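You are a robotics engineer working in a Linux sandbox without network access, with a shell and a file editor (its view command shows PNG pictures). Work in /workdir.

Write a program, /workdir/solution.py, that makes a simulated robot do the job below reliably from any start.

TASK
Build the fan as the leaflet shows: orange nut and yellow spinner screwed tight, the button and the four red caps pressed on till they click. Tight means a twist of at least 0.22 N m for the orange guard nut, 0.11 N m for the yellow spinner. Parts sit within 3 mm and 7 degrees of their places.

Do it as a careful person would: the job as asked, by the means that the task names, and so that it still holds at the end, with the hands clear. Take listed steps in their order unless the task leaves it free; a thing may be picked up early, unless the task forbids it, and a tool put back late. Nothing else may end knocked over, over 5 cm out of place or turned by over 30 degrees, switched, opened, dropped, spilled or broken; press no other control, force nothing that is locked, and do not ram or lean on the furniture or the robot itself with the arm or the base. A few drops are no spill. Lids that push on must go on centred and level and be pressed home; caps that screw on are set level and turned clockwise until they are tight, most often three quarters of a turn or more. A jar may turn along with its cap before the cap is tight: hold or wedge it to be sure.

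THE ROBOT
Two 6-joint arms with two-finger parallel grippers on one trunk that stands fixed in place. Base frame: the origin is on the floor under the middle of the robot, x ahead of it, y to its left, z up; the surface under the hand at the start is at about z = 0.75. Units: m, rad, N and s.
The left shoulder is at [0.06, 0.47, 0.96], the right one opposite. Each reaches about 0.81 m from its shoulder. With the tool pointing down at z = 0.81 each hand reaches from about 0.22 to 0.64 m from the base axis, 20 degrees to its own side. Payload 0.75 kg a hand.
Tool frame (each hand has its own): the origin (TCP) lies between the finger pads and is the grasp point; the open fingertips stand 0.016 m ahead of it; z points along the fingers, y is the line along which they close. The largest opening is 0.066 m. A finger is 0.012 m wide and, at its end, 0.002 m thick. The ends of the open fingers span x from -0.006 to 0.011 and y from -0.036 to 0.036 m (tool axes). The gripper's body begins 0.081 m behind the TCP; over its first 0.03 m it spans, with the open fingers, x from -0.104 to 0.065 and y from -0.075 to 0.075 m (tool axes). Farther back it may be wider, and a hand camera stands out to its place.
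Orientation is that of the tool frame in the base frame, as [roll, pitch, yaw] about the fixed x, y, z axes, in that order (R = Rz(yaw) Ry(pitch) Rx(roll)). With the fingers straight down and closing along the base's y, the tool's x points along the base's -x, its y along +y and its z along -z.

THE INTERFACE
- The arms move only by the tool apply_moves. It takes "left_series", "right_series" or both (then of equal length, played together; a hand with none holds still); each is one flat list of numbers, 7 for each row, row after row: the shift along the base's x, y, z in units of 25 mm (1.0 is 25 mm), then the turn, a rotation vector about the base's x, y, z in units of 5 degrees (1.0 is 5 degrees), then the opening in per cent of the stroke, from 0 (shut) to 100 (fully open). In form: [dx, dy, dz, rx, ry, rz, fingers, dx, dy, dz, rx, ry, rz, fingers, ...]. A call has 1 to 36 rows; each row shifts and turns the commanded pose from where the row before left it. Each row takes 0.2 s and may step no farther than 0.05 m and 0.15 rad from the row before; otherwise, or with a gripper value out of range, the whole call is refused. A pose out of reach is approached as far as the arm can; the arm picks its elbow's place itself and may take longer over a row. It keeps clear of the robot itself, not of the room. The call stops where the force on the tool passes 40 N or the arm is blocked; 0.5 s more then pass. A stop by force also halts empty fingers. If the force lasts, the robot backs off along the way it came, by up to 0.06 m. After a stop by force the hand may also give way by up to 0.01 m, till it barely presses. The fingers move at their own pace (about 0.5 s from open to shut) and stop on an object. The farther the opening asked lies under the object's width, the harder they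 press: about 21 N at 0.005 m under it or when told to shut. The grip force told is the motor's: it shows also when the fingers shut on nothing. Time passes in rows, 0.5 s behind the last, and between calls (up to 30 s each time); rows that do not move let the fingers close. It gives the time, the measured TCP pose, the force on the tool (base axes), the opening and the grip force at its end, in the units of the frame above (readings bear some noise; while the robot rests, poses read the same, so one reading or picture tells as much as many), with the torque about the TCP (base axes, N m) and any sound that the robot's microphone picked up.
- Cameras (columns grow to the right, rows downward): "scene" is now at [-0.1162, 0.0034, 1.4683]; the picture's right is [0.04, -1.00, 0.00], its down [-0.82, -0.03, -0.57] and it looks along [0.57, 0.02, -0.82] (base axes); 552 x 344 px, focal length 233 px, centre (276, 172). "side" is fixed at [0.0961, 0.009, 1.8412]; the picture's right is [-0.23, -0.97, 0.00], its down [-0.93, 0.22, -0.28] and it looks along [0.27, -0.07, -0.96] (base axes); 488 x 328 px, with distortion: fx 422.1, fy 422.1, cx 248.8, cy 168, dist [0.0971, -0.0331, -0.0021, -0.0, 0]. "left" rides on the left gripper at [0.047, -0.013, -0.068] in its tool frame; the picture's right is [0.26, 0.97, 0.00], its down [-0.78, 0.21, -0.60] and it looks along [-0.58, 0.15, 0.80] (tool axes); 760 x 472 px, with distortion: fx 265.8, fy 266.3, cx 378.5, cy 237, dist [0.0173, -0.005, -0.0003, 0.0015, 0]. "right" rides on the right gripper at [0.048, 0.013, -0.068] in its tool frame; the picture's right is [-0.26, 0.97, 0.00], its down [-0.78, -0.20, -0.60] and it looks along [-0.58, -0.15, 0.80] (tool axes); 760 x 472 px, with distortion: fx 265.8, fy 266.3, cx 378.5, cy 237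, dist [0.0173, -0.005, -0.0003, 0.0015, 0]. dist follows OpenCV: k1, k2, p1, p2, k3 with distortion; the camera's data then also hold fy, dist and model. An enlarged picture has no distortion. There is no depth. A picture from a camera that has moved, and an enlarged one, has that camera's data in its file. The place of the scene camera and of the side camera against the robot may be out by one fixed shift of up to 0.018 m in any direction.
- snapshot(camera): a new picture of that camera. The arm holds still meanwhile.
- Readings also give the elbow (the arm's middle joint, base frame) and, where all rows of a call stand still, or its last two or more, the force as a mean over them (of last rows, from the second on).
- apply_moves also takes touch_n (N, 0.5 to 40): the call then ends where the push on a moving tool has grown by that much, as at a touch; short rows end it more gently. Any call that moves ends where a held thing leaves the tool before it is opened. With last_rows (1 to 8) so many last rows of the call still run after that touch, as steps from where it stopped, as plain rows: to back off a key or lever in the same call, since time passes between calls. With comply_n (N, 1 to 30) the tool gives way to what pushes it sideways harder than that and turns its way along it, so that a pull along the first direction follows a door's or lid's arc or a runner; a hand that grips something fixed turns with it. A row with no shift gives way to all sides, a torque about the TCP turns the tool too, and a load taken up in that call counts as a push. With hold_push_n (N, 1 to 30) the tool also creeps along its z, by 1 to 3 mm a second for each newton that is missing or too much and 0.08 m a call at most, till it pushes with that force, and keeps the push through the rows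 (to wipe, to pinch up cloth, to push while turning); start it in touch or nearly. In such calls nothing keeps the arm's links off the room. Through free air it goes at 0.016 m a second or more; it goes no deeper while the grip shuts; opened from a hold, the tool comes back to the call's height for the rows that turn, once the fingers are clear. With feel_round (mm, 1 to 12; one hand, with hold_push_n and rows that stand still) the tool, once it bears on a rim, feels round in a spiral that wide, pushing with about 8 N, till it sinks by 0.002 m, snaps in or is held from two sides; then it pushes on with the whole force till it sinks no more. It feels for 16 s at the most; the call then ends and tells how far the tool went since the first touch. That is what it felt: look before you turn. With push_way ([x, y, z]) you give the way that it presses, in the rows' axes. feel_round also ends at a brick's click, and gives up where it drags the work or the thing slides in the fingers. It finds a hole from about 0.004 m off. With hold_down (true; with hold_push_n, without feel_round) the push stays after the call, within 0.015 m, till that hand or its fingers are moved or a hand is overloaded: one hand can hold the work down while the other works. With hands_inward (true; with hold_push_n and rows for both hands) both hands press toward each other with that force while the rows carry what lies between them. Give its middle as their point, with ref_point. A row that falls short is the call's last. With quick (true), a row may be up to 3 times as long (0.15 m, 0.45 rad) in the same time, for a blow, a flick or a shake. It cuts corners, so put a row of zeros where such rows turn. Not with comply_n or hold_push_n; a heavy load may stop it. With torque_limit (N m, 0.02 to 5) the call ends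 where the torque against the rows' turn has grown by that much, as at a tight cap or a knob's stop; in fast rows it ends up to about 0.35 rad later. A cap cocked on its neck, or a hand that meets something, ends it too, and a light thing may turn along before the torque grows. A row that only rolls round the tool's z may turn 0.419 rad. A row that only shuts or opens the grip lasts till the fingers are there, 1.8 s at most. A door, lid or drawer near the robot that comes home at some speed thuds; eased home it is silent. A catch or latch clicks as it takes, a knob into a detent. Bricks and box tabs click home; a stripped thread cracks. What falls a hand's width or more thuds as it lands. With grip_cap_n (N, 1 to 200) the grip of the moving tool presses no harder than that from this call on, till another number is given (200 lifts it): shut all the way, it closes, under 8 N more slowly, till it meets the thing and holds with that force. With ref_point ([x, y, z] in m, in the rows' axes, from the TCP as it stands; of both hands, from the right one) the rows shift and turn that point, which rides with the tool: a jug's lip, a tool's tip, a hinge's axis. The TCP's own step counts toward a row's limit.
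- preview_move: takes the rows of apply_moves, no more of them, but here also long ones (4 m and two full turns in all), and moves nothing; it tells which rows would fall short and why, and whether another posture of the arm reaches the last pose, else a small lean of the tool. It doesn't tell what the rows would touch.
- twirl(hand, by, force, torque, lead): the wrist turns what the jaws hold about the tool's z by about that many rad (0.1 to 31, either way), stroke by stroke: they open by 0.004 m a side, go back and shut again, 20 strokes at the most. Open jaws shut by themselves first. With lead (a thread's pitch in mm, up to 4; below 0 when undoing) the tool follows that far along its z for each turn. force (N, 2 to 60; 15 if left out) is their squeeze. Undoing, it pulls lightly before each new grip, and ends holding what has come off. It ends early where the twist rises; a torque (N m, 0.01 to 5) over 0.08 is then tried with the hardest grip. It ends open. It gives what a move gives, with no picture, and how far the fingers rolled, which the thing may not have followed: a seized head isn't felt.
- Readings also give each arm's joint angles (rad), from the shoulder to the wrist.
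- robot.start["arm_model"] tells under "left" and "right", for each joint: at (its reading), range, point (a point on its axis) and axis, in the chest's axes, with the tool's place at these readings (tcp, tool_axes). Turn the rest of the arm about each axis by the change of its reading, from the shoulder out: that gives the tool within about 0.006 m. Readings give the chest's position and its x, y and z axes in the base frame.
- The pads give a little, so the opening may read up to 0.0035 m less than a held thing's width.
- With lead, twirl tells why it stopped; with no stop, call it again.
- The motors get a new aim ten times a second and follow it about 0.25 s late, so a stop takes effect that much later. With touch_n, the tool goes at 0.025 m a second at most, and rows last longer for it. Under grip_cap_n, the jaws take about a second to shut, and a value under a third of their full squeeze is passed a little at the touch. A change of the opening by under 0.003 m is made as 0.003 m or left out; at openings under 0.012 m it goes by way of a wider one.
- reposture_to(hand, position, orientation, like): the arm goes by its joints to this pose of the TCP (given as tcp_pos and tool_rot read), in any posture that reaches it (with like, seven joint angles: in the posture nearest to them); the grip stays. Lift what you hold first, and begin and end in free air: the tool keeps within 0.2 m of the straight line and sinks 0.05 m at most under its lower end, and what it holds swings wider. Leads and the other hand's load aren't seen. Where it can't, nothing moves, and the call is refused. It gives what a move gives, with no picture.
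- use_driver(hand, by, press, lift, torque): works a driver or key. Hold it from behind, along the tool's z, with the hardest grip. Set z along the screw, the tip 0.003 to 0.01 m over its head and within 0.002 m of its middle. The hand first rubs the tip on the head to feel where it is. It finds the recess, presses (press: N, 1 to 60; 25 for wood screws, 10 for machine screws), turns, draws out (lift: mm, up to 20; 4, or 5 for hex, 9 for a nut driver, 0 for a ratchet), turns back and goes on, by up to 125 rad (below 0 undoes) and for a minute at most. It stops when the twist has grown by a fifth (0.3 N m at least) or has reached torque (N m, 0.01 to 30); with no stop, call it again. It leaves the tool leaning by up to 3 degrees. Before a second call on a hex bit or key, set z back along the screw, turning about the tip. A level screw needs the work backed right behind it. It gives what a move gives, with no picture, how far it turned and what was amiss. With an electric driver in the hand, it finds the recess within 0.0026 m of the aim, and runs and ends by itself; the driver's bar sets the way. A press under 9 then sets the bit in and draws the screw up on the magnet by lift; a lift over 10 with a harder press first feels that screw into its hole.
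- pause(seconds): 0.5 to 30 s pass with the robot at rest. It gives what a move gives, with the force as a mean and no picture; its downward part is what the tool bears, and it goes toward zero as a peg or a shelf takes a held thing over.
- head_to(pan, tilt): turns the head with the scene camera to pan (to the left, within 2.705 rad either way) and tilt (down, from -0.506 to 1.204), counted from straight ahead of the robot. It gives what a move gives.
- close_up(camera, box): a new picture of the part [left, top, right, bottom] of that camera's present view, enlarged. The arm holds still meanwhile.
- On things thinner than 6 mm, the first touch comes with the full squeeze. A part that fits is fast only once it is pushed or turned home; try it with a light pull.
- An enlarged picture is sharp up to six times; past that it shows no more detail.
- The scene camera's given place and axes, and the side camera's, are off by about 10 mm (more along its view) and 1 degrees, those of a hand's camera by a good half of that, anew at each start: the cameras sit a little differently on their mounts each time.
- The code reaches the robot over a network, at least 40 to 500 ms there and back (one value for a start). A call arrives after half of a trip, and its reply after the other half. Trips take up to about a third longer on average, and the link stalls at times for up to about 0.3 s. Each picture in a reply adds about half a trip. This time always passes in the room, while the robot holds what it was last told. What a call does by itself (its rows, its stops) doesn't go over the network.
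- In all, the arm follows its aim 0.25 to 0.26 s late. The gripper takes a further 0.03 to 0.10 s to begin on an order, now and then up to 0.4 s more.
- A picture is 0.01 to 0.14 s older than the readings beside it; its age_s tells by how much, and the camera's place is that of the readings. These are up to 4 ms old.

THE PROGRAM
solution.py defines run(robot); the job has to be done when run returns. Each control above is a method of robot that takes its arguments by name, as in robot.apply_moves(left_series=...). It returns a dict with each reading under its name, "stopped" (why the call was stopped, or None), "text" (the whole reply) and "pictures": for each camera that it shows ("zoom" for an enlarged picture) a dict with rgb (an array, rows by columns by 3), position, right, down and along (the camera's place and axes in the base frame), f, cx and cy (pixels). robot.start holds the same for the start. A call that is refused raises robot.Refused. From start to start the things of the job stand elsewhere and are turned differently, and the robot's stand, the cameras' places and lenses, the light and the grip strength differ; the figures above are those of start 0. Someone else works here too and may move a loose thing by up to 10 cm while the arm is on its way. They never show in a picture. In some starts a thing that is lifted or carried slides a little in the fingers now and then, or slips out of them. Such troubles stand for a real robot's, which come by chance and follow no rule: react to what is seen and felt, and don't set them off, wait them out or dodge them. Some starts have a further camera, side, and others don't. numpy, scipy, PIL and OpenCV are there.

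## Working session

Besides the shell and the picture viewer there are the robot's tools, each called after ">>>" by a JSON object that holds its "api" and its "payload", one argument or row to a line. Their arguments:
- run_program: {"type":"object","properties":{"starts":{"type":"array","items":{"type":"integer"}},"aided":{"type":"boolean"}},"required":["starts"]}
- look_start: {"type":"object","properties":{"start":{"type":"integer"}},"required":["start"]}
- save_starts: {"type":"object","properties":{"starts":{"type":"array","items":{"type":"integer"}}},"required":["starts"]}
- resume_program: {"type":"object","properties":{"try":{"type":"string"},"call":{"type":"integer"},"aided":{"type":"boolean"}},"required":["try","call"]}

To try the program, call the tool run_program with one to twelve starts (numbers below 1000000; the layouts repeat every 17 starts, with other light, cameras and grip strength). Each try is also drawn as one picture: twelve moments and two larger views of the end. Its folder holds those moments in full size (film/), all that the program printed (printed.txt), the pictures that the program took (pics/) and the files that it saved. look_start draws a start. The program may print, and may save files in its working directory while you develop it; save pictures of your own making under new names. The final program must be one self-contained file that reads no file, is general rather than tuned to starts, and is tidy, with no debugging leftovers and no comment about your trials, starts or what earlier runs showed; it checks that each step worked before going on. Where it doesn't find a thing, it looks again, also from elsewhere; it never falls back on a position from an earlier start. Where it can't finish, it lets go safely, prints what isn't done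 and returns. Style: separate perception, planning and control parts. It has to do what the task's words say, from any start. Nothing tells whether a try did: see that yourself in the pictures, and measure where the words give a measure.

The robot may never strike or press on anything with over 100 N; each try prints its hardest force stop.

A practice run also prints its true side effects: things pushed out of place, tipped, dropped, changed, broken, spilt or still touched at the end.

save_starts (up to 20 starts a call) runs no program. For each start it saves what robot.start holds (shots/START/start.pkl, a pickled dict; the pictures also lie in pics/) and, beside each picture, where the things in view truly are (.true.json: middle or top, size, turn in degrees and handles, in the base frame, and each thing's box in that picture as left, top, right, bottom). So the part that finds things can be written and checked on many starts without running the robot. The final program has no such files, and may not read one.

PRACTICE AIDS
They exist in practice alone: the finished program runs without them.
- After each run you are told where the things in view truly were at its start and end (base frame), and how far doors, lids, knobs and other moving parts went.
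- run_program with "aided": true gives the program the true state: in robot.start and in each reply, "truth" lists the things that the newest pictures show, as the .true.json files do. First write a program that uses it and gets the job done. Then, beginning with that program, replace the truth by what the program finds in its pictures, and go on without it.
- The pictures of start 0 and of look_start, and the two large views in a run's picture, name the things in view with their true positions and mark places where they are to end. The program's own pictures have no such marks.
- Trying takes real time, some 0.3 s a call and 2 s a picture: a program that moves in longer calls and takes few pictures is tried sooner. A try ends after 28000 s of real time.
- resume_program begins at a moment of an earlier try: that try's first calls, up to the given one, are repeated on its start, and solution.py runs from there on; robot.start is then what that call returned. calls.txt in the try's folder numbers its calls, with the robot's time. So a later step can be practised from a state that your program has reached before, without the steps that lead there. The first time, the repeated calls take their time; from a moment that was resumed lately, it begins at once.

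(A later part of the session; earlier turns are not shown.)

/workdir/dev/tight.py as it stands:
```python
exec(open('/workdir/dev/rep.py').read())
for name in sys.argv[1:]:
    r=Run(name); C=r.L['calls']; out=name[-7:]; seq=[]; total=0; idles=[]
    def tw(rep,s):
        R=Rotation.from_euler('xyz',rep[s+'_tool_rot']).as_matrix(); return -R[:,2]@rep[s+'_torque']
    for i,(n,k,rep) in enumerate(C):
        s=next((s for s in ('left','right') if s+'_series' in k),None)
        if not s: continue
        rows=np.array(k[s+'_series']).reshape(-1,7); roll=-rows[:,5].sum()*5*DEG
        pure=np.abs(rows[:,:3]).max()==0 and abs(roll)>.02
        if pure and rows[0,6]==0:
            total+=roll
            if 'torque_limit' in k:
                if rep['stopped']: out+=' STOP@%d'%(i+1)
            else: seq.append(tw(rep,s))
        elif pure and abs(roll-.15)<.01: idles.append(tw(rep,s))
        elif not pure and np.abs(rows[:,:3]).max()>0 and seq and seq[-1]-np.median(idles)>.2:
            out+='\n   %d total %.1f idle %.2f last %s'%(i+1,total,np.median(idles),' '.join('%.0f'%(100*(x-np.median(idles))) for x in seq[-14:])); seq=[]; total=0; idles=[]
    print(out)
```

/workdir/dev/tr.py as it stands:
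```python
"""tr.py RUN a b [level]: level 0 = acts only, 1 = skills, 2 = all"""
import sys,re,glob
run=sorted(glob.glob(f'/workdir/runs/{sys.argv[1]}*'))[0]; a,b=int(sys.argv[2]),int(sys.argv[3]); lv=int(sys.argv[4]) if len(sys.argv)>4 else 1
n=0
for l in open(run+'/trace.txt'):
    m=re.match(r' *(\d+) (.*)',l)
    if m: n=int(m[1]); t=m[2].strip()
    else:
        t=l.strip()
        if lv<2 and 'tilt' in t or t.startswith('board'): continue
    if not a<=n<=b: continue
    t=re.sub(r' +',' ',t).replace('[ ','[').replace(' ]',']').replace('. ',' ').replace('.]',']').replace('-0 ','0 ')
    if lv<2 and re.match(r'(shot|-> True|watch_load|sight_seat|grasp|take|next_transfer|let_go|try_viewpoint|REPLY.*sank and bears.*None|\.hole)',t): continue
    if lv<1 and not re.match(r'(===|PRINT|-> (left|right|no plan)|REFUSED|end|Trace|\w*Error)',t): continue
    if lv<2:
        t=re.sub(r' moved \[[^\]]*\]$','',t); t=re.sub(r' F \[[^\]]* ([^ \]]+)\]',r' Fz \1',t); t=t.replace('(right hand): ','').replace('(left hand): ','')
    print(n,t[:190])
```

```bash
cd /workdir; cp -r src tmp/src_072; cat dev/sub.py; cat src/k_arm.py
```

```text
def sub(f,*pairs):
    f='/workdir/'+(f if '.' in f else 'src/'+f+'.py'); s=open(f).read()
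    for a,b in pairs:
        if isinstance(a,tuple):
            i=s.index(a[0]); j=s.index(a[1],i) if a[1] else len(s); s=s[:i]+b+s[j:]
        else:
            assert a in s,(f,a); s=s.replace(a,b)
    open(f,'w').write(s)

# ======================================================================================
# Control: the arms
# ======================================================================================

READING_NOISE = np.repeat([0.07 * MM, 1.2e-3], 3)
JOINT_NOISE = 0.5e-3
ROW_UNITS = np.repeat([25 * MM, 5 * DEG], 3)
ROW_TIME, MOST_ROWS = 0.2, 36


class Setback(Exception):
    """Something did not go as planned; the caller may look again and retry."""


class Link:
    """Passes calls to the robot, keeps its newest readings and counts the clicks that it hears."""

    def __init__(self, robot):
        self.robot, self.readings, self.clicks = robot, robot.start, 0

    def call(self, name, **arguments):
        try:
            reply = getattr(self.robot, name)(**arguments)
        except self.robot.Refused as refusal:
            raise Setback(f"{name} was refused: {refusal}") from None
        if "left_tcp_pos" in reply:
            self.readings = reply
        self.clicks += any(sound in str(reply.get("heard")) for sound in ("snap", "click"))
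        return reply


class Arm:
    """Moves one hand. Poses given to it and by it are true ones: the readings with their errors taken out."""

    def __init__(self, link, side):
        self.link, self.side = link, side
        self.chain = Chain(link.readings, side)
        self.lens = Lens(inverse(self.read_tool()) @ View(link.readings["pictures"][side]).told, self.chain)
        self.fingers = self.opening
        self.lose_aim()

    def reading(self, name):
        return self.link.readings[f"{self.side}_{name}"]

    def read_tool(self):
        return pose(self.reading("tcp_pos"), Rotation.from_euler("xyz", self.reading("tool_rot")).as_matrix())

    def read_angles(self):
        """The joint readings, made finer by the tool's readings."""
        coarse = self.chain.signs * np.array(self.reading("joint angles"))[Chain.MOVING]
        slope = self.chain.jacobian(coarse) / READING_NOISE[:, None]
        miss = difference(self.read_tool(), self.chain.forward(coarse)) / READING_NOISE
        return coarse + np.linalg.solve(slope.T @ slope + np.eye(6) / JOINT_NOISE ** 2, slope.T @ miss)

    @property
    def angles(self):
        return self.read_angles() + self.chain.errors

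    @property
    def tool(self):
        return self.chain.forward(self.angles)

    @property
    def opening(self):
        return self.reading("opening")

    @property
    def twist(self):
        """The torque against a clockwise turn of the hand, with the wrist's friction in it."""
        return -float(self.read_tool()[:3, 2] @ self.reading("torque"))

    def resistance(self, way):
        """The force against a move along a way, with the joints' friction in it."""
        return -float(way @ self.reading("ft_force"))

    @property
    def drift(self):
        """How far the hand will stray outwards on its way down, until the elbow has overcome its friction."""
        torque = -self.chain.jacobian(self.angles, -self.chain.hand * UP)[:3, 2] @ self.reading("ft_force")
        return np.clip(1.5 - 1.4 * torque, 0, 3.5) * MM * level(self.angles[0])

    def lose_aim(self):
        """Falls back on an estimate of the aimed pose, which the robot has set by itself."""
        self.lead = np.zeros(6)         # how far each joint's aim is ahead to overcome friction
        self.sag = self.chain.sag(self.angles)
        self.aim, self.aim_known = self.chain.forward(self.read_angles() + self.sag), False

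    def learn_aim(self):
        """Sets the aimed pose outright, so that it is known exactly."""
        if not self.aim_known:
            with contextlib.suppress(Setback):
                self.link.call("reposture_to", hand=self.side, position=self.aim[:3, 3].tolist(),
                               orientation=Rotation.from_matrix(self.aim[:3, :3]).as_euler("xyz").tolist(),
                               like=list(self.reading("joint angles")))
                self.aim_known = True

    def play(self, steps, **options):
        percent = float(np.clip(100 * self.fingers / FULL_OPENING, 0, 100))
        series = [float(x) for step in steps for x in (*(step / ROW_UNITS), percent)]
        return self.link.call("apply_moves", **{self.side + "_series": series}, **options)

    def send(self, steps, **options):
        """Plays steps of the aimed pose, one to a row."""
        reply = self.play(steps, **options)
        for step in steps:
            self.aim = nudged(self.aim, step)
        stopped = reply["stopped"] or ("out of reach" if "out of reach" in reply["text"] and np.any(steps) else None)
        if stopped:
            self.chain.failed.append(self.chain.forward(self.chain.solve(self.aim) + self.chain.errors - self.sag))
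            self.lose_aim()
            raise Setback(f"the {self.side} arm stopped: {stopped}")

    def push(self, force, seconds=1.6, **options):
        """Goes straight down until the hand bears on something with a force."""
        self.play([np.zeros(6)] * round(seconds / ROW_TIME), hold_push_n=force, push_way=(-UP).tolist(), **options)
        self.lose_aim()

    def feel_in(self, force, radius=4 * MM):
        """Goes down onto a rim, feels round for the way in and then pushes on with a force."""
        self.push(force, 2 * ROW_TIME, feel_round=radius / MM)

    def shift_aim(self, step):
        count = int(np.ceil(max(length(step[:3]) / 0.01, length(step[3:]) / 0.05, 1e-3)))
        self.send([step / count] * count)

    def take_up(self, change, angles):
        slack = self.chain.slack(angles)
        self.lead = np.clip(self.lead + change, -slack, slack)

    def follow(self, path):
        """Runs through joint angles, one set to a row, leading each joint by its friction."""
        for first in range(0, len(path), MOST_ROWS):
            previous, aims = self.angles, [self.chain.solve(self.aim)]
            self.sag = aims[0] - self.read_angles() - self.lead
            for angles in map(self.chain.confined, path[first:first + MOST_ROWS]):
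                self.take_up(4 * (angles - previous), angles)
                self.sag = self.sag + self.chain.sag(angles) - self.chain.sag(previous)
                aims.append(angles - self.chain.errors + self.sag + self.lead)
                previous = angles
            poses = [self.chain.forward(aim) for aim in aims]
            self.send([difference(b, a) for a, b in zip(poses, poses[1:])])

    def move(self, target, speed=0.5):
        self.follow(line(self.chain, self.angles, target, speed))

    def roll_steps(self, angle):
        count = int(np.ceil(abs(angle) / 0.4))
        return [np.r_[0, 0, 0, self.aim[:3, 2] * angle / count]] * count

    def roll(self, angle):
        """Turns the last joint alone."""
        self.send(self.roll_steps(angle))

    def spin(self, angle, torque):
        """Rolls until the twist has grown by a torque. Tells whether the whole angle was made."""
        if self.play(self.roll_steps(angle), torque_limit=torque)["stopped"]:
            self.lose_aim()
            return False
        self.aim = self.aim @ pose(rotation=rot_z(angle))
        return True

    def nudge(self, step):
        """Shifts the aimed pose by a small step, whatever the hand has reached."""
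        before = self.angles
        asked = self.chain.solve(nudged(self.tool, step)) - before
        self.shift_aim(step)
        self.take_up(asked - (self.angles - before), before)

    def miss(self, target, point=np.zeros(3)):
        """How far a point that rides with the tool is from where a target pose would have it."""
        return apply(target, point) - apply(self.tool, point)

    def creep(self, target, point=np.zeros(3), way=-UP, press=10 * MM, onward=False):
        """Steps along a way to a pose, keeping a point that rides with the tool on its line.

        It ends early where the hand bears on something and has fallen behind its aim by press. Gives the distance
        that is left. Turns are kept small, since they move the point unless all joints follow. If the hand is to go
        onward from there, its drift is allowed for.
        """
        behind, trims = 0.0, 0
        while True:
            tool, miss = self.tool, self.miss(target, point) - onward * self.drift
            here, left = apply(tool, point), miss @ way
            aside, there = miss - left * way, left < 0.8 * MM
            if there and (length(aside) < 1.2 * MM or trims == 3):
                return left
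            if behind > np.interp(self.resistance(way), [5.9, 6, 12, 14], [2 * press, press, press, 2 * MM]):
                return left
            forward = 0.0 if there else np.clip(0.6 * left, 1.2 * MM, 4 * MM)
            turn = difference(target, tool)[3:]
            turn = np.clip(turn / 2, -0.35 * DEG, 0.35 * DEG) * (np.abs(turn) > np.array([0.7, 0.7, 0.15]) * DEG)
            turn[:2] *= left > 4 * MM
            self.nudge(np.r_[forward * way + 0.6 * aside - np.cross(turn, here - tool[:3, 3]), turn])
            behind, trims = max(0.0, behind + forward - (apply(self.tool, point) - here) @ way), trims + there

    def approach(self, target, point=np.zeros(3), way=-UP):
        """Comes to a pose along a way, the last part of it in small steps. Gives the distance that is left."""
        for distance in (36 * MM, 12 * MM):
            if self.miss(target, point) @ way > distance + 6 * MM:
                self.move(shifted(target, -distance * way))
        return self.creep(target, point, way)

    def shuffle(self, axes, reach=6 * MM):
        """Works the aim to and fro along two level axes, so that a part that rests on an edge drops into place."""
        beats = [1, 1, -1, -1, -1, -1, 1, 1]
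        self.send([np.r_[axes[:3, k] * beat * reach / 2, 0, 0, 0] for k in (0, 1, 0) for beat in beats])

    def ease(self):
        """Takes the push and the lead off the joints, so that the hand rests where it is."""
        if self.aim_known:
            self.lead = np.zeros(6)
            self.shift_aim(difference(self.chain.forward(self.read_angles() + self.sag), self.aim))
        else:
            self.lose_aim()
            self.learn_aim()

    def open_to(self, opening):
        self.fingers = opening
        self.send([np.zeros(6)] * 2)

    def shut(self):
        self.open_to(0.0)

    def holds(self, kind):
        return -5 * MM < self.opening - GRIPS[kind].width < 3 * MM and self.opening > 1 * MM
```

```bash
cd /workdir; python dev/tr.py 072_start74 196 217 2 | cut -c1-220
```

```text
206 creep left -1.7 miss [0.8 1.6 1.7] turn [0.5 0.3 0.4] F [7.4 -12.7 3.4]
208 -> True
208 let_go left 0.0310
212 === act 5 cpu 87 wall 723
212 height_on_seat rear guard
213 shot 40 left 1
213  0.75/92 foot [442.7 -119.8 757.3] tilt 0.5 yaw -161.8 err [-3.8 -4 -0] tilt 0 moved [0.1 0 0.3 0 -0.5 -0.2]
213  0.84/298 rear guard [440 -118.4 854] tilt 5.2 yaw -162.4 err [-4.2 -3.4 -0.7] tilt 5 yaw 18.0 moved [-1.8 1.4 3.1 -2.2 -4.2 -0.2]
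216 shot 41 right 1
216  0.84/150 foot [441.7 -120 757.6] tilt 0.2 yaw -161.7 err [-4.3 -4.3 0.5] tilt 0 moved [-1 -0.2 0.6 0 -0.1 0.1]
216  0.91/306 rear guard [439.7 -119 855.1] tilt 5.0 yaw -162.4 err [-4.4 -3.9 0.4] tilt 5 yaw 18.0 moved [-1.7 1.1 0.7 -2.4 -4.2 -0.2]
216 PRINT Setback: the rear guard is not on its seat.
216 recover
216 === act 6 cpu 88 wall 728
216 survey
```

```bash
cd /workdir; python dev/tr.py 072_start74 165 208 2 | cut -c1-200; echo; python dev/tr.py 072_start75 290 329 2 | cut -c1-200; echo;  python dev/tr.py 072_start81 245 286 2 | cut -c1-200
```

```text
166 shot 36 left 1
166  0.82/311 rear guard [544 172.7 757.6] tilt 0.1 yaw 0.1 err [0 -4.3 -0] tilt 0 yaw 1.0 moved [-0.2 0.5 0.6 0 -0.1 0]
166  0.82/311 rear guard [544 172.7 757.6] tilt 0.1 yaw 0.1 err [0 -4.3 -0] tilt 0 yaw 1.0 moved [-0.3 0.5 0.5 0 0 0]
173 creep left -0.8 miss [0.7 -0.3 1] turn [0 -0.6 0.1] F [-10.3 3.4 2.5]
174 shut 3.6 moved [1 -0.5 1.1]
174 -> True
176 watch_load
177 shot 37 left 1
177  0.47/113 rear guard [536.9 171.1 796.5] tilt 4.6 yaw -3.2 err [0.9 -2.7 1.8] tilt 6 yaw -3.0 moved [-5.1 -2.9 -5.6 1.6 4.2 -3.2]
177  0.75/190 rear guard [535.9 168.7 794.2] tilt 5.5 yaw -3.8 err [0.5 -5 -0.5] tilt 6 yaw -3.0 moved [-6 -5.4 -7.8 1.1 5.3 -3.8]
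177  0.75/189 rear guard [535.9 168.7 794.2] tilt 5.5 yaw -3.8 err [0.5 -5 -0.5] tilt 6 yaw -3.0 moved [-6 -5.4 -1.8 1.1 5.3 -3.8]
177  0.76/191 rear guard [535.9 168.7 794.2] tilt 5.5 yaw -3.8 err [0.5 -4.9 -0.5] tilt 6 yaw -3.0 moved [-6 -5.3 4.2 1.1 5.3 -3.8]
177 -> held [22.2 81.2 53] [-31.1 5 -47.9] o 3.2
177 -> True
177 bring_home rear guard
178 sight_seat rear guard
178 watch_load
179 shot 38 left 1
179  0.75/190 rear guard [437.4 -120.3 943.2] tilt 1.8 yaw 17.3 err [-4.8 -3.4 -1.4] tilt 2 yaw 18.0 moved [-0.6 -0.1 -0.8 0.1 0.7 -0.3]
179  0.76/191 rear guard [437.4 -120.3 943.2] tilt 1.8 yaw 17.3 err [-4.8 -3.4 -1.4] tilt 2 yaw 18.0 moved [-0.6 -0.1 -0.8 0.1 0.7 -0.3]
179  0.76/191 rear guard [437.4 -120.3 943.2] tilt 1.8 yaw 17.3 err [-4.8 -3.4 -1.4] tilt 2 yaw 18.0 moved [-0.6 -0.1 5.2 0.1 0.7 -0.3]
179  0.73/184 rear guard [437.2 -120.3 943.3] tilt 1.9 yaw 17.1 err [-4.9 -3.6 -1.3] tilt 2 yaw 18.0 moved [-0.8 -0.1 11.3 0.3 0.7 -0.5]
179 -> held [22.6 80.5 53.7] [-31.2 5.6 -47.7] o 3.2
179 ->
179  0.90/103 foot [442.9 -120.1 756] tilt 0.2 yaw -161.9 err [-3.1 -4.3 -1.1] tilt 0 moved [1.8 0.3 -1 0.1 -0.1 0.1]
180 insert rear guard [0 0 0]
189 creep left -5.0 miss [-0.2 0.2 5] turn [-0.3 0.1 0.1] F [4.2 -6.6 1.6]
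189 sight_seat rear guard
189 watch_load
190 shot 39 left 1
190  0.78/193 rear guard [442.9 -120 875.5] tilt 0.3 yaw 18.1 err [-4.2 -3.1 -1.1] tilt 0 yaw 19.0 moved [0.1 -0.1 -0.1 0 0 -0]
190  0.78/193 rear guard [443 -120 875.5] tilt 0.3 yaw 18.1 err [-4.2 -3.1 -1.1] tilt 0 yaw 19.0 moved [0.1 -0.2 -0.1 0 0 -0]
190  0.78/193 rear guard [443 -120 875.5] tilt 0.3 yaw 18.1 err [-4.2 -3.1 -1.1] tilt 0 yaw 19.0 moved [0.1 -0.2 5.9 0 0 -0]
190  0.08/19 rear guard [437.3 -112.7 875.2] tilt 11.2 yaw 20.4 err [-7.4 9.1 -1.9] tilt 0 yaw 19.0 moved [-5.6 7.2 11.6 -10.3 5.4 2.8]
190 -> held [22.5 80.5 53.9] [-31.2 5.6 -47.7] o 3.2
190 ->
190  0.82/55 foot [442.6 -119.8 756.7] tilt 0.8 yaw -161.6 err [-4.2 -3.8 -0.7] tilt 0 moved [-0.4 0.3 -0.3 -0.2 -0.8 0.3]
194 creep left -2.9 miss [0 -2.7 2.9] turn [-1.4 -0.6 -0.2] F [2.7 -2.1 -0.2]
206 creep left -1.7 miss [0.8 1.6 1.7] turn [0.5 0.3 0.4] F [7.4 -12.7 3.4]
208 -> True
208 let_go left 0.0310

290 shot 52 left 1
290  0.90/304 rear guard [553.5 407.1 757.4] tilt 0.1 yaw -0.3 err [3.5 -2.9 -0.2] tilt 0 yaw -90.0 moved [-0.6 2 0.4 0.1 -0.1 -0]
290  0.90/304 rear guard [553.5 407.1 757.4] tilt 0.1 yaw -0.3 err [3.5 -2.9 -0.2] tilt 0 yaw -90.0 moved [-0.6 -0.5 0.1 0.1 0 -0]
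296 creep left -0.3 miss [0.1 0 0.4] turn [0.1 -0.2 -0.1] F [-9.2 1.7 2.5]
297 shut 4.8 moved [0.5 0.1 0.2]
297 -> True
299 watch_load
300 shot 53 left 1
300  0.89/218 rear guard [553.9 404.7 796] tilt 3.3 yaw -0.7 err [4.1 -2.7 -0.7] tilt 4 yaw -90.0 moved [1.5 -2.2 -5.5 -3.3 0 -0.5]
300 -> held [12.8 83.4 51.9] [-14.6 3.1 -55.3] o 4.6
300 -> True
300 bring_home rear guard
301 sight_seat rear guard
301 watch_load
302 shot 54 left 1
302  0.89/217 rear guard [409.1 -63.7 947.2] tilt 0.3 yaw -117.7 err [0.1 -1.9 -2.4] tilt 0 yaw 153.0 moved [-0.3 0.5 -0.7 0.3 0.6 0.1]
302 -> held [13.2 82.9 52.4] [-14.6 3.8 -55.3] o 4.6
302 ->
302  0.55/56 foot [405.8 -69.6 757.2] tilt 0.2 yaw -28.6 err [0.3 0.2 0.2] tilt 0 moved [0.9 0.4 0.2 0.1 -0.2 0.1]
303 insert rear guard [0 0 0]
309 creep left 0.1 miss [0.4 0.1 -0.1] turn [-0.2 -0.1 0.1] F [-0.8 0.4 2.3]
309 sight_seat rear guard
309 watch_load
310 shot 55 left 1
310  0.85/199 rear guard [405.1 -68.9 880.5] tilt 0.4 yaw -119.2 err [1.2 -2.1 -2.1] tilt 1 yaw 152.0 moved [0.2 -0.1 -0.7 0 0.1 -0.6]
310 -> held [13.3 83 53.1] [-14.6 3.9 -55.3] o 4.5
310 ->
310  0.56/66 foot [405.8 -69.9 756.5] tilt 0.3 yaw -28.4 err [0.3 0.4 -0.3] tilt 0 moved [-0.1 -0.3 -0.5 -0.2 -0.2 0.2]
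313 creep left -0.3 miss [-0.8 -0.4 0.3] turn [-0.4 -0.1 0.2] F [2.3 -2.5 1.9]
320 creep left 0.5 miss [-0.3 0.1 -0.5] turn [-0.1 0.1 -0.2] F [1.3 -2.2 3.3]
322 -> True
322 let_go left 0.0310
326 === act 10 cpu 265 wall 1245
326 height_on_seat rear guard
327 shot 56 left 1
327  0.60/110 foot [405.8 -70 756.4] tilt 0.3 yaw -28.3 err [0.2 0.1 -0.5] tilt 0 moved [0 -0.1 -0.6 0 -0.3 0.1]
327  0.89/284 rear guard [404.4 -68.4 852.6] tilt 3.5 yaw -28.2 err [-0.1 -1.7 -2] tilt 3 yaw 152.0 moved [-0.9 1.6 4.5 -1.5 -2.9 0.1]
329 shot 57 left 1
329  0.66/107 foot [405.4 -70.2 756.6] tilt 0.3 yaw -28.5 err [-0.2 0 -0.3] tilt 0 moved [-0.3 -0.2 -0.4 -0.2 -0.3 -0.2]
329  0.91/296 rear guard [404.1 -68.9 852.7] tilt 3.4 yaw -28.1 err [-0.4 -2.3 -2] tilt 3 yaw 152.0 moved [-0.9 1 -0.2 -1.2 -2.8 0.2]
329 PRINT Setback: the rear guard is not on its seat.
329 recover
329 === act 11 cpu 265 wall 1249
329 survey

250 creep left -2.0 miss [1.9 -1.4 2] turn [-0.8 -0.8 -0] F [-8.5 2.2 1.8]
251 shut 5.3 moved [0.7 -0.1 0.1]
251 -> True
253 watch_load
254 shot 45 left 1
254  0.90/214 rear guard [492.8 461 794.6] tilt 4.7 yaw 3.2 err [-4.5 2.2 -1.1] tilt 5 yaw -87.0 moved [-3.1 -4 -7.4 -4.9 -0.3 2.8]
254 -> held [4.9 81.4 53.6] [1.1 5.7 -57] o 4.6
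254 -> True
254 bring_home rear guard
255 sight_seat rear guard
255 watch_load
256 shot 46 left 1
256  0.87/190 rear guard [358.9 -28.9 943.6] tilt 1.4 yaw -105.1 err [-0.7 0.8 -2] tilt 1 yaw 165.0 moved [1.2 3.7 -2.2 -0.3 0.3 4.1]
256 -> held [8.8 80.8 55.9] [1.4 5.9 -57] o 4.2
256 ->
256  0.66/126 foot [360.4 -32.2 756.6] tilt 1.4 yaw 160.4 err [1.2 -0.5 -0.8] tilt 2 moved [1.2 -0.2 -0.4 0.8 -1.2 -0.2]
257 insert rear guard [0 0 0]
263 creep left -2.3 miss [0.4 -0.2 2.3] turn [-0.3 0.1 0] F [1.6 -5.5 1.5]
263 sight_seat rear guard
263 watch_load
264 shot 47 left 1
264  0.86/197 rear guard [357.7 -32.5 878.8] tilt 1.7 yaw -109.5 err [-0.9 1 -1.8] tilt 2 yaw 160.0 moved [0 0 0.3 -0.1 -0.1 0.1]
264 -> held [8.8 80.8 55.6] [1.4 5.8 -57] o 4.2
264 ->
264  0.52/81 foot [360.2 -32.2 757.4] tilt 0.3 yaw 160.4 err [2.4 0.2 0.4] tilt 2 moved [-0.2 0.1 0.4 0.3 -0.1 0]
269 creep left 0.3 miss [0 -0.3 -0.3] turn [-0.5 1.2 -0.1] F [0.2 -3 3.6]
277 creep left 1.7 miss [1.7 1.1 -1.7] turn [0.3 0.5 0.2] F [-1.4 0.1 8.5]
279 -> True
279 let_go left 0.0310
283 === act 7 cpu 114 wall 898
283 height_on_seat rear guard
284 shot 48 left 1
284  0.61/112 foot [360.9 -32.4 756.6] tilt 1.3 yaw 160.4 err [1 -0.8 -0.7] tilt 2 moved [0.6 -0.3 -0.4 0.9 -0.9 0]
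284  0.74/226 rear guard [358.5 -32 853.8] tilt 3.1 yaw 161.7 err [-0.4 0.4 -1.9] tilt 3 yaw 166.0 moved [-0.9 1.8 6.4 -4 1.1 1.2]
284  0.75/221 rear guard [358.5 -32.1 853.8] tilt 3.1 yaw 159.4 err [-0.5 0.4 -1.9] tilt 3 yaw 166.0 moved [-0.1 0.8 6.4 -4.6 1.3 -1.1]
284  0.93/275 rear guard [358.5 -32 853.8] tilt 3.1 yaw 166.4 err [-0.5 0.4 -1.8] tilt 3 yaw 166.0 moved [-0.2 0.8 6.5 -4.6 1.4 5.9]
286 shot 49 left 1
286  0.41/48 foot [360.4 -32 757] tilt 1.2 yaw 160.3 err [0.2 0.8 -0.6] tilt 2 moved [-0.5 0.4 0 0 -1.2 -0.1]
286  0.87/272 rear guard [358.2 -31.8 853.7] tilt 3.0 yaw 166.4 err [-0.7 0.6 -2] tilt 3 yaw 166.0 moved [-0.2 0.2 -0.6 -3.1 1.4 0.1]
286 PRINT Setback: the rear guard is not on its seat.
286 recover
286 === act 8 cpu 114 wall 904
286 survey
```

```bash
cd /workdir; grep -h "PRINT" runs/06[3589]_*/trace.txt runs/072_*/trace.txt | sed 's/^ *[0-9]* *//' | cut -c1-90 | sed 's/row [0-9]*/row N/' | sort | uniq -c | sort -rn; grep -l "rear guard is not on its seat" runs/06[3589]_*/trace.txt runs/072_*/trace.txt; cat dev/calls.py
```

```text
     54 PRINT The fan is built.
     15 PRINT Setback: the left arm stopped: out of reach.
      9 PRINT Setback: the fan is not where it was.
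      7 PRINT Setback: no way is found to fit the nut.
      5 PRINT Setback: the front guard is not on its seat.
      5 PRINT Setback: the cap is not where it was.
      4 PRINT Setback: the propeller is nowhere to be seen.
      3 PRINT Setback: the right hand finds no free way.
      3 PRINT Setback: the rear guard is not on its seat.
      3 PRINT Setback: the left arm stopped: stopped in row N (left hand): the held thing left the
      2 PRINT Setback: the spinner is not where it was.
      2 PRINT Setback: the spinner has tipped in the fingers.
      2 PRINT Setback: the right arm stopped: stopped in row N (right hand): the held thing left t
      2 PRINT Setback: the propeller is not where it was.
      2 PRINT Setback: the nut is not where it was.
      2 PRINT Setback: the nut cannot be brought to its seat as it lies in the hand.
      2 PRINT Setback: the left arm stopped: stopped in row N (left hand): the held thing left th
      2 PRINT Setback: the fingers shut to 0 mm on the propeller.
      2 PRINT Setback: the button is not where it was.
      1 PRINT Stopped: the board or the fan's foot is nowhere to be seen.
      1 PRINT Setback: the spinner is not on its seat.
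      1 PRINT Setback: the rear guard does not show in the hand.
      1 PRINT Setback: the propeller is not on its seat.
      1 PRINT Setback: the front guard has slipped out of the fingers.
      1 PRINT Setback: the front guard cannot be brought to its seat as it lies in the hand.
      1 PRINT Setback: the fingers shut to 0 mm on the spinner.
      1 PRINT Setback: the fingers shut to 0 mm on the nut.
      1 PRINT Setback: the fingers shut to 0 mm on the cap.
      1 PRINT Setback: the fingers shut to 0 mm on the button.
      1 PRINT Setback: the cap has tipped in the fingers.
      1 PRINT Not done: button, rear guard, nut, propeller, spinner, front guard, cap, cap, cap, c
runs/072_start74/trace.txt
runs/072_start75/trace.txt
runs/072_start81/trace.txt
"""calls.py RUN a b : readings of the moving arm"""
exec(open('/workdir/dev/rep.py').read())
np.set_printoptions(precision=1,suppress=True,linewidth=200)
r=Run(sys.argv[1]); a,b=int(sys.argv[2]),int(sys.argv[3]); j=load_job(Rb,[d for d in r.L['states'] if d['call']<=a or d is r.L['states'][0]][-1])
for c in range(a,b+1):
    n,k,rep=r.L['calls'][c-r.n0-1]
    side=next((s for s in ('left','right') if s+'_series' in k),None)
    if not side: print(c,n); continue
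    j.link.readings=rep; arm=j.arms[side]; t=arm.tool; rows=np.array(k[side+'_series']).reshape(-1,7)
    print(c,side[0],len(rows),'d',rows[:,:3].sum(0)*25,'p',t[:3,3]*1e3,'z',t[:2,2]/DEG,'q6 %.2f o %.1f g %.0f'%(arm.angles[5],arm.opening*1e3,arm.reading('finger_force')),'F',np.array(arm.reading('ft_force')),'tw %.2f'%arm.twist,{a:b for a,b in k.items() if 'series' not in a and a!='push_way'} or '',rep.get('heard') or '',(rep['stopped'] or '')[28:60])
```

```bash
cd /workdir; python dev/calls.py 072_start74 194 212; python dev/calls.py 072_start75 313 326;  python dev/calls.py 072_start81 269 283; sed -n 1,129p src/c_shapes.py | grep -n -A22 "def rear\|def foot"
```

```text
194 l 1 d [-1.   0.2  0. ] p [ 354.8 -118.1  917.4] z [  8.7 -29.5] q6 0.46 o 3.2 g 33 F [ 2.7 -2.1 -0.2] tw -0.10   
195 l 1 d [ 0.  -1.2 -4. ] p [ 355.4 -120.3  918.1] z [  9.  -30.1] q6 0.46 o 3.2 g 33 F [ 3.7 -6.9  1.7] tw -0.02   
196 l 1 d [-0.5  0.2 -4. ] p [ 354.3 -120.9  916.4] z [  8.8 -30.4] q6 0.47 o 3.2 g 33 F [ 0.2 -0.2  1.1] tw 0.11   
197 l 1 d [ 0.   0.7 -4.5] p [ 354.  -119.5  909.9] z [  8.8 -30.3] q6 0.47 o 3.2 g 33 F [ 4.8 -8.4  2.1] tw 0.08   
198 l 1 d [ 0.5 -0.2 -4. ] p [ 354.2 -120.2  909.6] z [  8.9 -30.5] q6 0.48 o 3.2 g 33 F [ 2.2 -5.3  2.5] tw 0.12   
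199 l 1 d [ 0.3  0.3 -4. ] p [ 354.1 -120.3  907.2] z [  8.9 -30.6] q6 0.48 o 3.2 g 33 F [ 1.2 -3.8  3.2] tw 0.08   
200 l 1 d [ 0.2  0.5 -4. ] p [ 354.  -120.5  904.8] z [  9.  -30.7] q6 0.48 o 3.2 g 33 F [ 1.9 -2.7  2.9] tw 0.09   
201 l 1 d [ 0.3  0.6 -3.6] p [ 354.  -120.2  902. ] z [  9.  -30.8] q6 0.49 o 3.2 g 33 F [ 1.  -3.2  3.8] tw 0.03   
202 l 1 d [ 0.3  0.5 -2. ] p [ 354.2 -119.7  899.6] z [  9.  -30.8] q6 0.50 o 3.2 g 33 F [ 2.9 -3.7  2.7] tw 0.02   
203 l 1 d [ 0.   0.3 -1.2] p [ 353.7 -120.   897.4] z [  9. -31.] q6 0.50 o 3.2 g 33 F [ 5.  -9.3  4.5] tw -0.04   
204 l 1 d [0.3 0.6 0. ] p [ 353.2 -120.1  896.5] z [  9.1 -31.1] q6 0.50 o 3.2 g 33 F [  6.9 -12.    5.7] tw -0.14   
205 l 1 d [0.5 0.7 0. ] p [ 353.3 -120.1  896.3] z [  9.2 -31.1] q6 0.50 o 3.2 g 33 F [  6.7 -10.2   3.9] tw -0.16   
206 l 1 d [0.5 0.7 0. ] p [ 353.3 -120.   896.2] z [  9.2 -31.2] q6 0.50 o 3.2 g 33 F [  7.4 -12.7   3.4] tw -0.17   
207 l 24 d [0. 0. 0.] p [ 352.5 -117.6  898.1] z [  9.  -30.7] q6 0.50 o 3.2 g 33 F [-4.1  6.5  3.2] tw -0.10   
208 l 2 d [-1.8 -4.2 14.2] p [ 352.  -117.5  898.5] z [  8.9 -30.6] q6 0.50 o 3.2 g 33 F [-4.3  6.7 -1.8] tw 0.00   
209 l 1 d [-0.5  0.1  0.4] p [ 352.  -117.6  900. ] z [  8.8 -30.5] q6 0.50 o 3.1 g 33 F [-0.5  1.5 -1.2] tw 0.19   
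210 l 2 d [0. 0. 0.] p [ 351.7 -117.3  900.4] z [  8.7 -30.4] q6 0.50 o 31.1 g 0 F [-4.7  9.6 -1.9] tw -0.03   
211 l 4 d [-2.  13.3 22.8] p [ 347.8 -109.8  918. ] z [  8.9 -30.8] q6 0.50 o 31.1 g 0 F [  8.7 -16.1  -1.5] tw 0.10   
212 l 4 d [-6.5 19.7 27.1] p [342.5 -91.  947.5] z [  9.  -30.8] q6 0.51 o 31.1 g 0 F [  7.9 -13.9  -0.6] tw 0.05   
313 l 1 d [-0.7  0.1 -1.4] p [329.8 -28.7 919.7] z [ -3.3 -14.5] q6 1.10 o 4.5 g 33 F [ 2.3 -2.5  1.9] tw -0.10   
314 l 1 d [-0.6 -0.4 -4. ] p [330.1 -28.7 916.9] z [ -3.2 -14.7] q6 1.10 o 4.5 g 33 F [ 1.4 -1.8  3.2] tw -0.09   
315 l 1 d [-0.8 -0.4 -4. ] p [329.1 -28.4 913.3] z [ -3.2 -14.6] q6 1.10 o 4.5 g 33 F [ 0.  -1.6  2.5] tw -0.14   
316 l 1 d [-0.2 -0.7 -4. ] p [329.6 -28.7 910.1] z [ -3.1 -14.7] q6 1.10 o 4.5 g 33 F [ 1.1 -0.9  3.9] tw -0.07   
317 l 1 d [-0.6 -0.4 -4. ] p [329.8 -29.1 905.5] z [ -3.1 -14.6] q6 1.10 o 4.5 g 33 F [0.5 0.4 2.6] tw -0.05   
318 l 1 d [-0.7 -0.2 -4. ] p [329.5 -29.4 902.5] z [ -3.  -14.7] q6 1.10 o 4.5 g 33 F [-0.2  0.9  3.3] tw 0.08   
319 l 1 d [-0.5  0.  -2.3] p [329.3 -29.3 899.7] z [ -2.9 -14.8] q6 1.10 o 4.6 g 33 F [ 2.  -2.8  3.4] tw 0.05   
320 l 1 d [-0.5 -0.  -1.2] p [328.8 -29.6 899. ] z [ -3.  -14.9] q6 1.10 o 4.6 g 33 F [ 1.3 -2.2  3.3] tw 0.00   
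321 l 24 d [0. 0. 0.] p [326.4 -28.7 896.2] z [ -3.  -14.6] q6 1.10 o 4.7 g 33 F [-5.4 10.1 -0.2] tw 0.04   
322 l 1 d [2.  0.3 9.1] p [326.7 -28.4 897. ] z [ -3.  -14.5] q6 1.10 o 4.6 g 33 F [-1.   0.9 -1.8] tw -0.09   
323 l 1 d [0.3 0.3 0.8] p [326.8 -28.3 897.1] z [ -3.  -14.5] q6 1.10 o 4.6 g 33 F [-1.4  2.8 -2.4] tw -0.05   
324 l 2 d [0. 0. 0.] p [326.6 -27.2 897. ] z [ -3.1 -14.2] q6 1.10 o 30.6 g 0 F [-2.6  4.9 -2.5] tw -0.05   
325 l 3 d [ 4.1  6.1 28.8] p [327.6 -23.2 917.7] z [ -3.2 -14. ] q6 1.10 o 30.6 g 0 F [ 1.5 -2.  -4.8] tw -0.08   
326 l 3 d [ 1.   9.9 33.1] p [328.5 -15.3 951. ] z [ -3.2 -14.1] q6 1.09 o 30.6 g 0 F [ 0.8 -1.4 -4. ] tw -0.12   
269 l 1 d [ 0.7  0.3 -1.2] p [277.3  -3.8 917.5] z [ 7.2 -0.5] q6 0.82 o 4.2 g 26 F [ 0.2 -3.   3.6] tw 0.11   
270 l 1 d [ 0.3 -0.2 -3.5] p [278.6  -3.8 914.9] z [ 6.9 -0.7] q6 0.83 o 4.2 g 26 F [ 0.1 -2.4  3.7] tw 0.08   
271 l 1 d [-0.3  0.  -3.5] p [278.1  -3.8 913.4] z [ 6.6 -0.7] q6 0.83 o 4.2 g 26 F [-1.7  1.4  4. ] tw 0.06   
272 l 1 d [-0.1 -0.  -4. ] p [278.4  -4.8 911.5] z [ 6.6 -0.9] q6 0.83 o 4.2 g 26 F [ 0.1 -1.3  6.2] tw 0.04   
273 l 1 d [-0.3  0.7 -4. ] p [278.3  -5.1 908.3] z [ 6.6 -1.1] q6 0.83 o 4.4 g 26 F [-0.6 -3.5  7.1] tw 0.00   
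274 l 1 d [-0.3  1.  -4. ] p [277.2  -4.7 904.7] z [ 6.5 -1.1] q6 0.83 o 4.8 g 26 F [-0.3 -3.7  8.4] tw -0.03   
275 l 1 d [ 0.5  0.8 -4. ] p [276.6  -3.5 899.9] z [ 6.5 -1.1] q6 0.83 o 5.5 g 26 F [ 0.2 -4.1  7.1] tw -0.01   
276 l 1 d [ 0.8  0.1 -1.8] p [276.3  -3.9 898.6] z [ 6.5 -1.3] q6 0.83 o 5.7 g 26 F [-0.5 -4.   8.2] tw -0.05   
277 l 1 d [ 1.   0.4 -1.2] p [276.3  -4.  898.5] z [ 6.5 -1.3] q6 0.83 o 5.7 g 26 F [-1.4  0.1  8.5] tw -0.03   
278 l 24 d [0. 0. 0.] p [277.2  -2.9 892.7] z [ 6.3 -0.5] q6 0.83 o 6.6 g 27 F [ 2.3 -7.4  5.5] tw 0.05   
279 l 2 d [-3.5 -5.5  8.6] p [277.4  -3.1 895.1] z [ 6.2 -0.4] q6 0.83 o 6.6 g 26 F [-2.   4.8 -1.1] tw 0.10   
280 l 1 d [ 0.3 -0.1  2.4] p [277.5  -2.9 895.7] z [ 6.2 -0.3] q6 0.83 o 6.4 g 26 F [-1.8  3.2 -0.8] tw 0.13   
281 l 2 d [0. 0. 0.] p [277.9  -2.3 896.1] z [ 6.5 -0.1] q6 0.83 o 31.2 g 0 F [-0.3  1.4 -2.1] tw -0.03   
282 l 3 d [-4.7 -1.7 28.9] p [273.1  -2.2 914.4] z [ 6.2 -0. ] q6 0.83 o 31.2 g 0 F [ 1.9  1.1 -5.2] tw 0.05   
283 l 3 d [-4.3  1.9 34.6] p [271.3  -1.6 948.3] z [6.2 0. ] q6 0.84 o 31.2 g 0 F [ 0.3  0.1 -4.8] tw 0.07   
23:def foot_mesh():
24-    plate = np.array([(125.1, 0), (124.7, 17.9), (119.5, 31.4), (109.3, 41.4), (96.1, 46.4), (40.1, 55.3), (-8, 62.6),
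25-                      (-21.6, 61.2), (-37.2, 55.8), (-51.7, 44.3), (-61.7, 28.2), (-65.2, 12.8), (-65.7, 0),
26-                      (-65.6, -29.8), (-57.6, -49.5), (-40.5, -62.2), (-22.1, -64.4), (-8.1, -62.2), (40, -54.4),
27-                      (96, -45.8), (109.2, -41.2), (119.5, -31.3), (124.6, -17.9)])
28-    inset = plate + 1.5 * unit(np.roll(plate, -1, 0) - np.roll(plate, 1, 0))[:, ::-1] * [-1, 1]
29-    key = square(14.8, 8)[1::2]
30-    lofts = [prism([(inset, 2.2), (plate, 5.2), (plate, 18.2), (inset, 20.7)], CREAM),
31-             lathe([(0, 30), (28, 30), (36.1, 42), (36.1, 93), (34.1, 95), (0, 95)], CREAM),
32-             prism([(key, 95), (key, 97.3)], DARK),
33-             *shaft_mesh().lofts,
34-             lathe([(2.9, 20), (2.9, 29.3), (2.3, 29.9), (0, 29.9)], DARK, 16, pose(PEG * [1, 1, 0]))]
35-    bracket = np.vstack([circle(15.7, 16)[:9], [(-19, -43), (19, -43)]])
36-    for angle in (0, np.pi):
37-        place = pose(63 * MM * UP, rot_z(angle) @ rot([np.pi / 2, 0, 0]))
38-        lofts.append(prism([(bracket, 37.5), (bracket, 43.6)], CREAM, place))
39-        lofts.append(lathe([(8.75, 43.6), (8.75, 49.4), (7.2, 50.9), (0, 50.9)], GREEN, 24, place))
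40-    return Mesh(*lofts)
41-
42-
43:def rear_guard_mesh():
44-    hole, hub = square(15.55, 48), circle(37.05, 48)
45-    lug = np.vstack([np.roll(circle(8.9, 24), 6, 0)[:13], [(-13, 8.9), (-13, -8.9)]])
46-    lofts = [lathe(ring(82.95, 88, 33.8, 42.1), GREEN, 96),
47-             loft([(hole, 0), (hub, 0), (hub, 3.1), (hole, 3.1), (hole, 0)], GREEN)]
48-    for angle in PIN_ANGLES:
49-        lofts.append(prism([(lug, 37.4), (lug, 42)], GREEN, on_pin_circle(angle)))
50-        lofts.append(lathe([(2.95, 42), (2.95, 54.2), (2.35, 54.8), (0, 54.8)], GREEN, 16, on_pin_circle(angle)))
51-    return Mesh(*lofts)
52-
53-
54-def front_guard_mesh():
55-    bridge = np.array([(-14, -6.1), (-6, -6.1), (-6, 6.1), (-14, 6.1)])
56-    lofts = [lathe(ring(83.05, 88, 0, 6), GREEN, 96),
57-             lathe([(0, 41), (20, 41), (20, 53.5), (18, 55.8), (13.1, 55.8), (0, 56)], [GREEN] * 4 + [CREAM])]
58-    for angle in PIN_ANGLES:
59-        lofts.append(lathe(ring(3.65, 9, 0, 3.9), GREEN, 24, on_pin_circle(angle)))
60-        lofts.append(prism([(bridge, 0), (bridge, 3.9)], GREEN, on_pin_circle(angle)))
61-    return Mesh(*lofts)
62-
63-
64-def propeller_mesh():
65-    blade = np.array([(13.4, -5.3, 5.7), (39.9, -17.9, 4.1), (47.5, -20.6, 3.9), (55, -20.7, 4), (62.3, -16.9, 4.7),
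```

```bash
cd /workdir; grep -E " cost |plan_station|PRINT" runs/072_start76/trace.txt | grep -v "take\|grasp\|drag " | cut -c1-170; echo; grep -E " cost |plan_station|PRINT" runs/072_start82/trace.txt | grep -v "take\|grasp\|drag " | cut -c1-170; python dev/tight.py $(cd runs; ls -d 072_*); python dev/creep.py '072_*'
```

```text
  63   plan_station 
  63  -> right button [ 505.2 -134.2  757.3] tilt 0.1 yaw 0.0 err [ 8.2 -1.2 -0.2] tilt 0 tilt 22 cost 0.6 step 0  (56s)
 124  -> right cap [ 571.1 -173.9  757.4] tilt 0.2 yaw -0.0 err [ 8.1 -1.   0.4] tilt 0 tilt 8 cost 0.3 to [ 480. -315.  757.]  
 157  -> right spinner [ 439.4 -160.4  757.3] tilt 0.0 yaw 0.0 err [ 8.4 -1.4 -0.2] tilt 0 tilt 0 cost 1.2 to [ 560. -235.  757.]  (4s)
 190  -> right nut [ 623.8 -136.   756.7] tilt 0.6 yaw 0.0 err [ 8.8 -1.  -0.2] tilt 0 tilt 22 cost 2.5 to [ 620. -215.  757.]  
 227  -> left foot [595.8  10.5 755.3] tilt 0.8 yaw 180.0 err [10.9 -2.5 -1.5] tilt 0 tilt 42 cost 3.8 to [ 473.  -100.6  757. ]  
 262  -> left rear guard [607.2 361.6 758.1] tilt 0.2 yaw -3.4 err [ 8.2 -0.5  0.5] tilt 0 yaw 86.0 tilt 38 cost 2.8 step 1  (4s)
 309  -> right nut [ 620.8 -214.2  755. ] tilt 0.6 yaw 15.2 err [ 8.9 -1.1 -2. ] tilt 0 tilt -15 cost 1.6 step 2  
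 458   plan_station 
 458  -> left propeller [479.3 164.  757.1] tilt 0.2 yaw -1.7 err [ 9.3 -1.1  0.1] tilt 0 tilt 42 cost 3.7 step 3  (9s)
 493  -> right spinner [ 559.1 -235.3  756. ] tilt 0.3 yaw -15.8 err [ 8.  -1.3 -1.5] tilt 0 tilt -15 cost 0.5 step 4  
 543 PRINT Setback: the spinner has tipped in the fingers.
 570  -> right spinner [ 563.2 -231.8  756.1] tilt 0.5 yaw -16.0 err [ 8.3 -0.8 -1.4] tilt 0 tilt -15 cost 0.5 step 4  
 621 PRINT Setback: the spinner has tipped in the fingers.
 649  -> right spinner [ 536.2 -235.3  756.2] tilt 0.4 yaw -24.9 err [ 8.1 -1.3 -1.3] tilt 0 tilt -22 cost 1.6 step 4  
 771  -> right front guard [ 643.1 -345.4  756.2] tilt 4.2 yaw 18.0 err [ 6.3 -1.  -0.9] tilt 4 yaw 18.0 tilt 15 cost 1.0 step 5  
 803  -> right cap [ 471.9 -384.6  757.4] tilt 0.1 yaw 0.0 err [ 6.9 -0.7  0.4] tilt 0 tilt 0 cost 0.0 step 6  
 840  -> right cap [ 479.8 -314.9  756.8] tilt 0.2 yaw 28.3 err [ 7.8 -0.9 -0.2] tilt 0 tilt 0 cost 0.0 step 7  
 875  -> right cap [ 417.2 -265.4  757.2] tilt 0.2 yaw -0.0 err [ 7.2 -1.4  0.2] tilt 0 tilt -22 cost 3.1 step 8  
 915  -> right cap [ 409.1 -231.5  757.2] tilt 0.1 yaw 0.0 err [ 7.1 -1.5  0.2] tilt 0 tilt 42 cost 6.5 to [435.   65.  757.6]  
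 950  -> left cap [437.   67.1 757.2] tilt 0.2 yaw -58.9 err [9.  0.  0.2] tilt 0 tilt 28 cost 1.3 step 9  
 994 PRINT The fan is built.

  63   plan_station 
  63  -> left button [418.3 -75.1 757.2] tilt 0.1 yaw 0.0 err [ 1.3 -1.1 -0.3] tilt 0 tilt 22 cost 1.0 step 0  (85s)
 100  -> left foot [487.1 109.4 755.5] tilt 0.7 yaw -179.2 err [ 1.8 -3.  -1.5] tilt 0 tilt 8 cost 0.1 to [373.   78.6 757. ]  
 127  -> left rear guard [497.1 490.6 758.5] tilt 0.3 yaw 10.5 err [-0.9  0.5  0.9] tilt 0 yaw -170.0 tilt 0 cost 0.0 step 1  
 172  -> right nut [ 583.8 -105.1  756.6] tilt 0.7 yaw 0.0 err [ 1.9 -0.1 -0.3] tilt 0 tilt 22 cost 0.8 step 2  
 346   plan_station 
 346  -> left propeller [453.7 287.8 757.2] tilt 0.2 yaw 14.5 err [ 0.7 -0.2  0.2] tilt 0 tilt 0 cost 0.0 step 3  (24s)
 379  -> right spinner [354.5 -68.5 757.2] tilt 0.0 yaw -0.0 err [ 1.5 -1.5 -0.3] tilt 0 tilt 28 cost 1.2 step 4  
 497  -> right front guard [ 536.5 -270.3  753.7] tilt 4.3 yaw 28.6 err [ 3.4 -0.2 -2.4] tilt 4 yaw -152.0 tilt 28 cost 2.0 step 5  
 510 PRINT Setback: the front guard cannot be brought to its seat as it lies in the hand.
 518 PRINT Setback: the front guard has slipped out of the fingers.
 523  -> right front guard [ 540.1 -282.3  754.8] tilt 3.9 yaw 23.7 err [ 2.8 -0.1 -1.3] tilt 4 yaw -157.0 tilt 28 cost 2.3 step 5  
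 587  -> left cap [ 300.8 -150.9  757.1] tilt 0.1 yaw -0.0 err [ 1.8 -2.   0.1] tilt 0 tilt 28 cost 1.6 step 6  
 628 PRINT Setback: the cap has tipped in the fingers.
 657  -> left cap [367.5 265.8 756.4] tilt 0.2 yaw -90.4 err [ 2.6  0.8 -0.6] tilt 0 tilt -15 cost 0.4 step 6  
 694  -> right cap [ 513.2 -111.4  757.3] tilt 0.1 yaw -0.0 err [ 1.2 -0.4  0.3] tilt 0 tilt 8 cost 0.1 step 7  
 732  -> right cap [ 478.4 -120.7  757.2] tilt 0.1 yaw 0.0 err [ 1.4 -0.7  0.2] tilt 0 tilt 0 cost 3.5 to [ 329.2 -132.1  757. ]  (4s)
 763  -> left cap [ 327.2 -133.6  757.6] tilt 0.2 yaw -29.3 err [ 1.3 -1.6  0.6] tilt 0 tilt -22 cost 3.2 step 8  
 803  -> right cap [ 331.3 -264.6  757.1] tilt 0.1 yaw -0.0 err [ 2.3 -1.6  0.1] tilt 0 tilt 0 cost 1.8 to [ 328.9 -112.1  757. ]  
 834  -> left cap [ 328.9 -112.4  757.9] tilt 0.2 yaw -29.6 err [ 2.  -1.4  0.9] tilt 0 tilt 28 cost 1.4 step 9  
 876 PRINT The fan is built.
start71
   373 total 37.9 idle 0.09 last 0 7 14 13 14 21 24 24 25 33 32 34 41 44
   569 total 43.1 idle 0.08 last 2 2 1 1 3 4 3 3 7 11 17 19 23 21
start72
   446 total 43.2 idle 0.09 last 2 2 5 5 16 16 21 21 23 31 25 35 31 39
   621 total 40.5 idle 0.09 last 4 10 13 13 11 11 19 18 18 15 19 20 23 20
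start73
   446 total 38.8 idle 0.12 last 15 18 18 13 23 15 24 28 32 29 35 34 37 42
   612 total 38.1 idle 0.11 last 5 7 6 3 4 5 2 6 8 8 18 20 21 24
start74
   379 total 39.0 idle 0.11 last 5 2 8 14 18 18 23 18 30 32 31 36 33 42
   528 total 37.9 idle 0.08 last 9 6 7 9 11 13 13 14 19 20 17 22 20 26
start75
   498 total 38.1 idle 0.10 last 6 10 11 13 18 24 18 20 23 28 32 33 38 35
   672 total 39.3 idle 0.10 last 5 -2 5 0 7 7 7 3 16 16 9 23 17 22
start76
   453 total 39.5 idle 0.11 last 3 5 8 8 22 22 25 27 28 30 31 32 36 39
start77
start78
   436 total 38.9 idle 0.09 last 19 26 9 18 12 17 25 22 30 32 33 31 41 44
   586 total 37.9 idle 0.09 last 2 4 1 9 8 5 9 14 12 16 18 17 24 24
start79
   433 total 43.3 idle 0.10 last 1 2 8 16 9 13 15 17 17 19 26 32 36 40
   592 total 37.9 idle 0.11 last 4 13 6 14 13 14 16 19 17 18 16 16 21 23
start80
   392 total 38.0 idle 0.08 last 16 18 19 16 17 20 25 23 28 25 32 35 35 46
   535 total 37.6 idle 0.11 last 2 3 3 -1 -1 8 13 11 13 18 15 13 24 21
start81
   461 total 37.9 idle 0.09 last 4 5 15 11 18 15 15 18 27 28 35 32 36 40
   624 total 38.5 idle 0.09 last 7 4 5 2 10 12 12 16 15 18 19 18 21 23
start82
   341 total 41.0 idle 0.10 last 12 17 14 16 16 18 19 22 26 28 35 35 38 38
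   492 total 37.5 idle 0.10 last 3 5 3 6 9 12 16 19 20 13 16 22 17 23
072_start71 nut r x-edge  64 y  -52 move   -3    1   -9 t1 | spi r x-edge  61 y  -51 move   -1   -1    0 t1 | end x-edge 59
072_start72 nut l x-edge  69 y   63 move    2    4   -7 t0 | spi l x-edge  67 y   67 move   -5    3   -7 t0 | end x-edge 62
072_start73 nut r x-edge  81 y  -98 move   -5    3  -22 t1 | spi r x-edge  76 y  -94 move    0    1  -27 t1 | end x-edge 78
072_start74 nut r x-edge 157 y -120 move    2   -4   -7 t0 | spi r x-edge 163 y -133 move   -1   -2   -2 t0 | end x-edge 163
072_start75 nut r x-edge  60 y  -69 move    0   -2    0 t0 | spi r x-edge  61 y  -73 move   -2   -3    1 t1 | end x-edge 60
072_start76 nut r x-edge  61 y -105 move  -11    1  -15 t1 | spi r x-edge  52 y -105 move    0   -1    0 t0 | end x-edge 54
072_start77  | end x-edge 189
072_start78 nut r x-edge  58 y  -48 move   -4   -3  -45 t1 | spi r x-edge  55 y  -54 move    1   -2  -13 t2 | end x-edge 56
072_start79 nut r x-edge  81 y  -58 move   -3   -4   -3 t0 | spi r x-edge  78 y  -62 move   -0   -1   -1 t0 | end x-edge 78
072_start80 nut l x-edge  98 y  102 move   -4    2    1 t1 | spi l x-edge  94 y  105 move   -1    0   -2 t1 | end x-edge 94
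072_start81 nut r x-edge  57 y  -40 move  -11  -10  -12 t2 | spi r x-edge  44 y  -52 move   -2   -7   -6 t2 | end x-edge 43
072_start82 nut l x-edge  67 y   86 move    4    5  -42 t1 | spi l x-edge  71 y   92 move   -1    1    1 t0 | end x-edge 70
```

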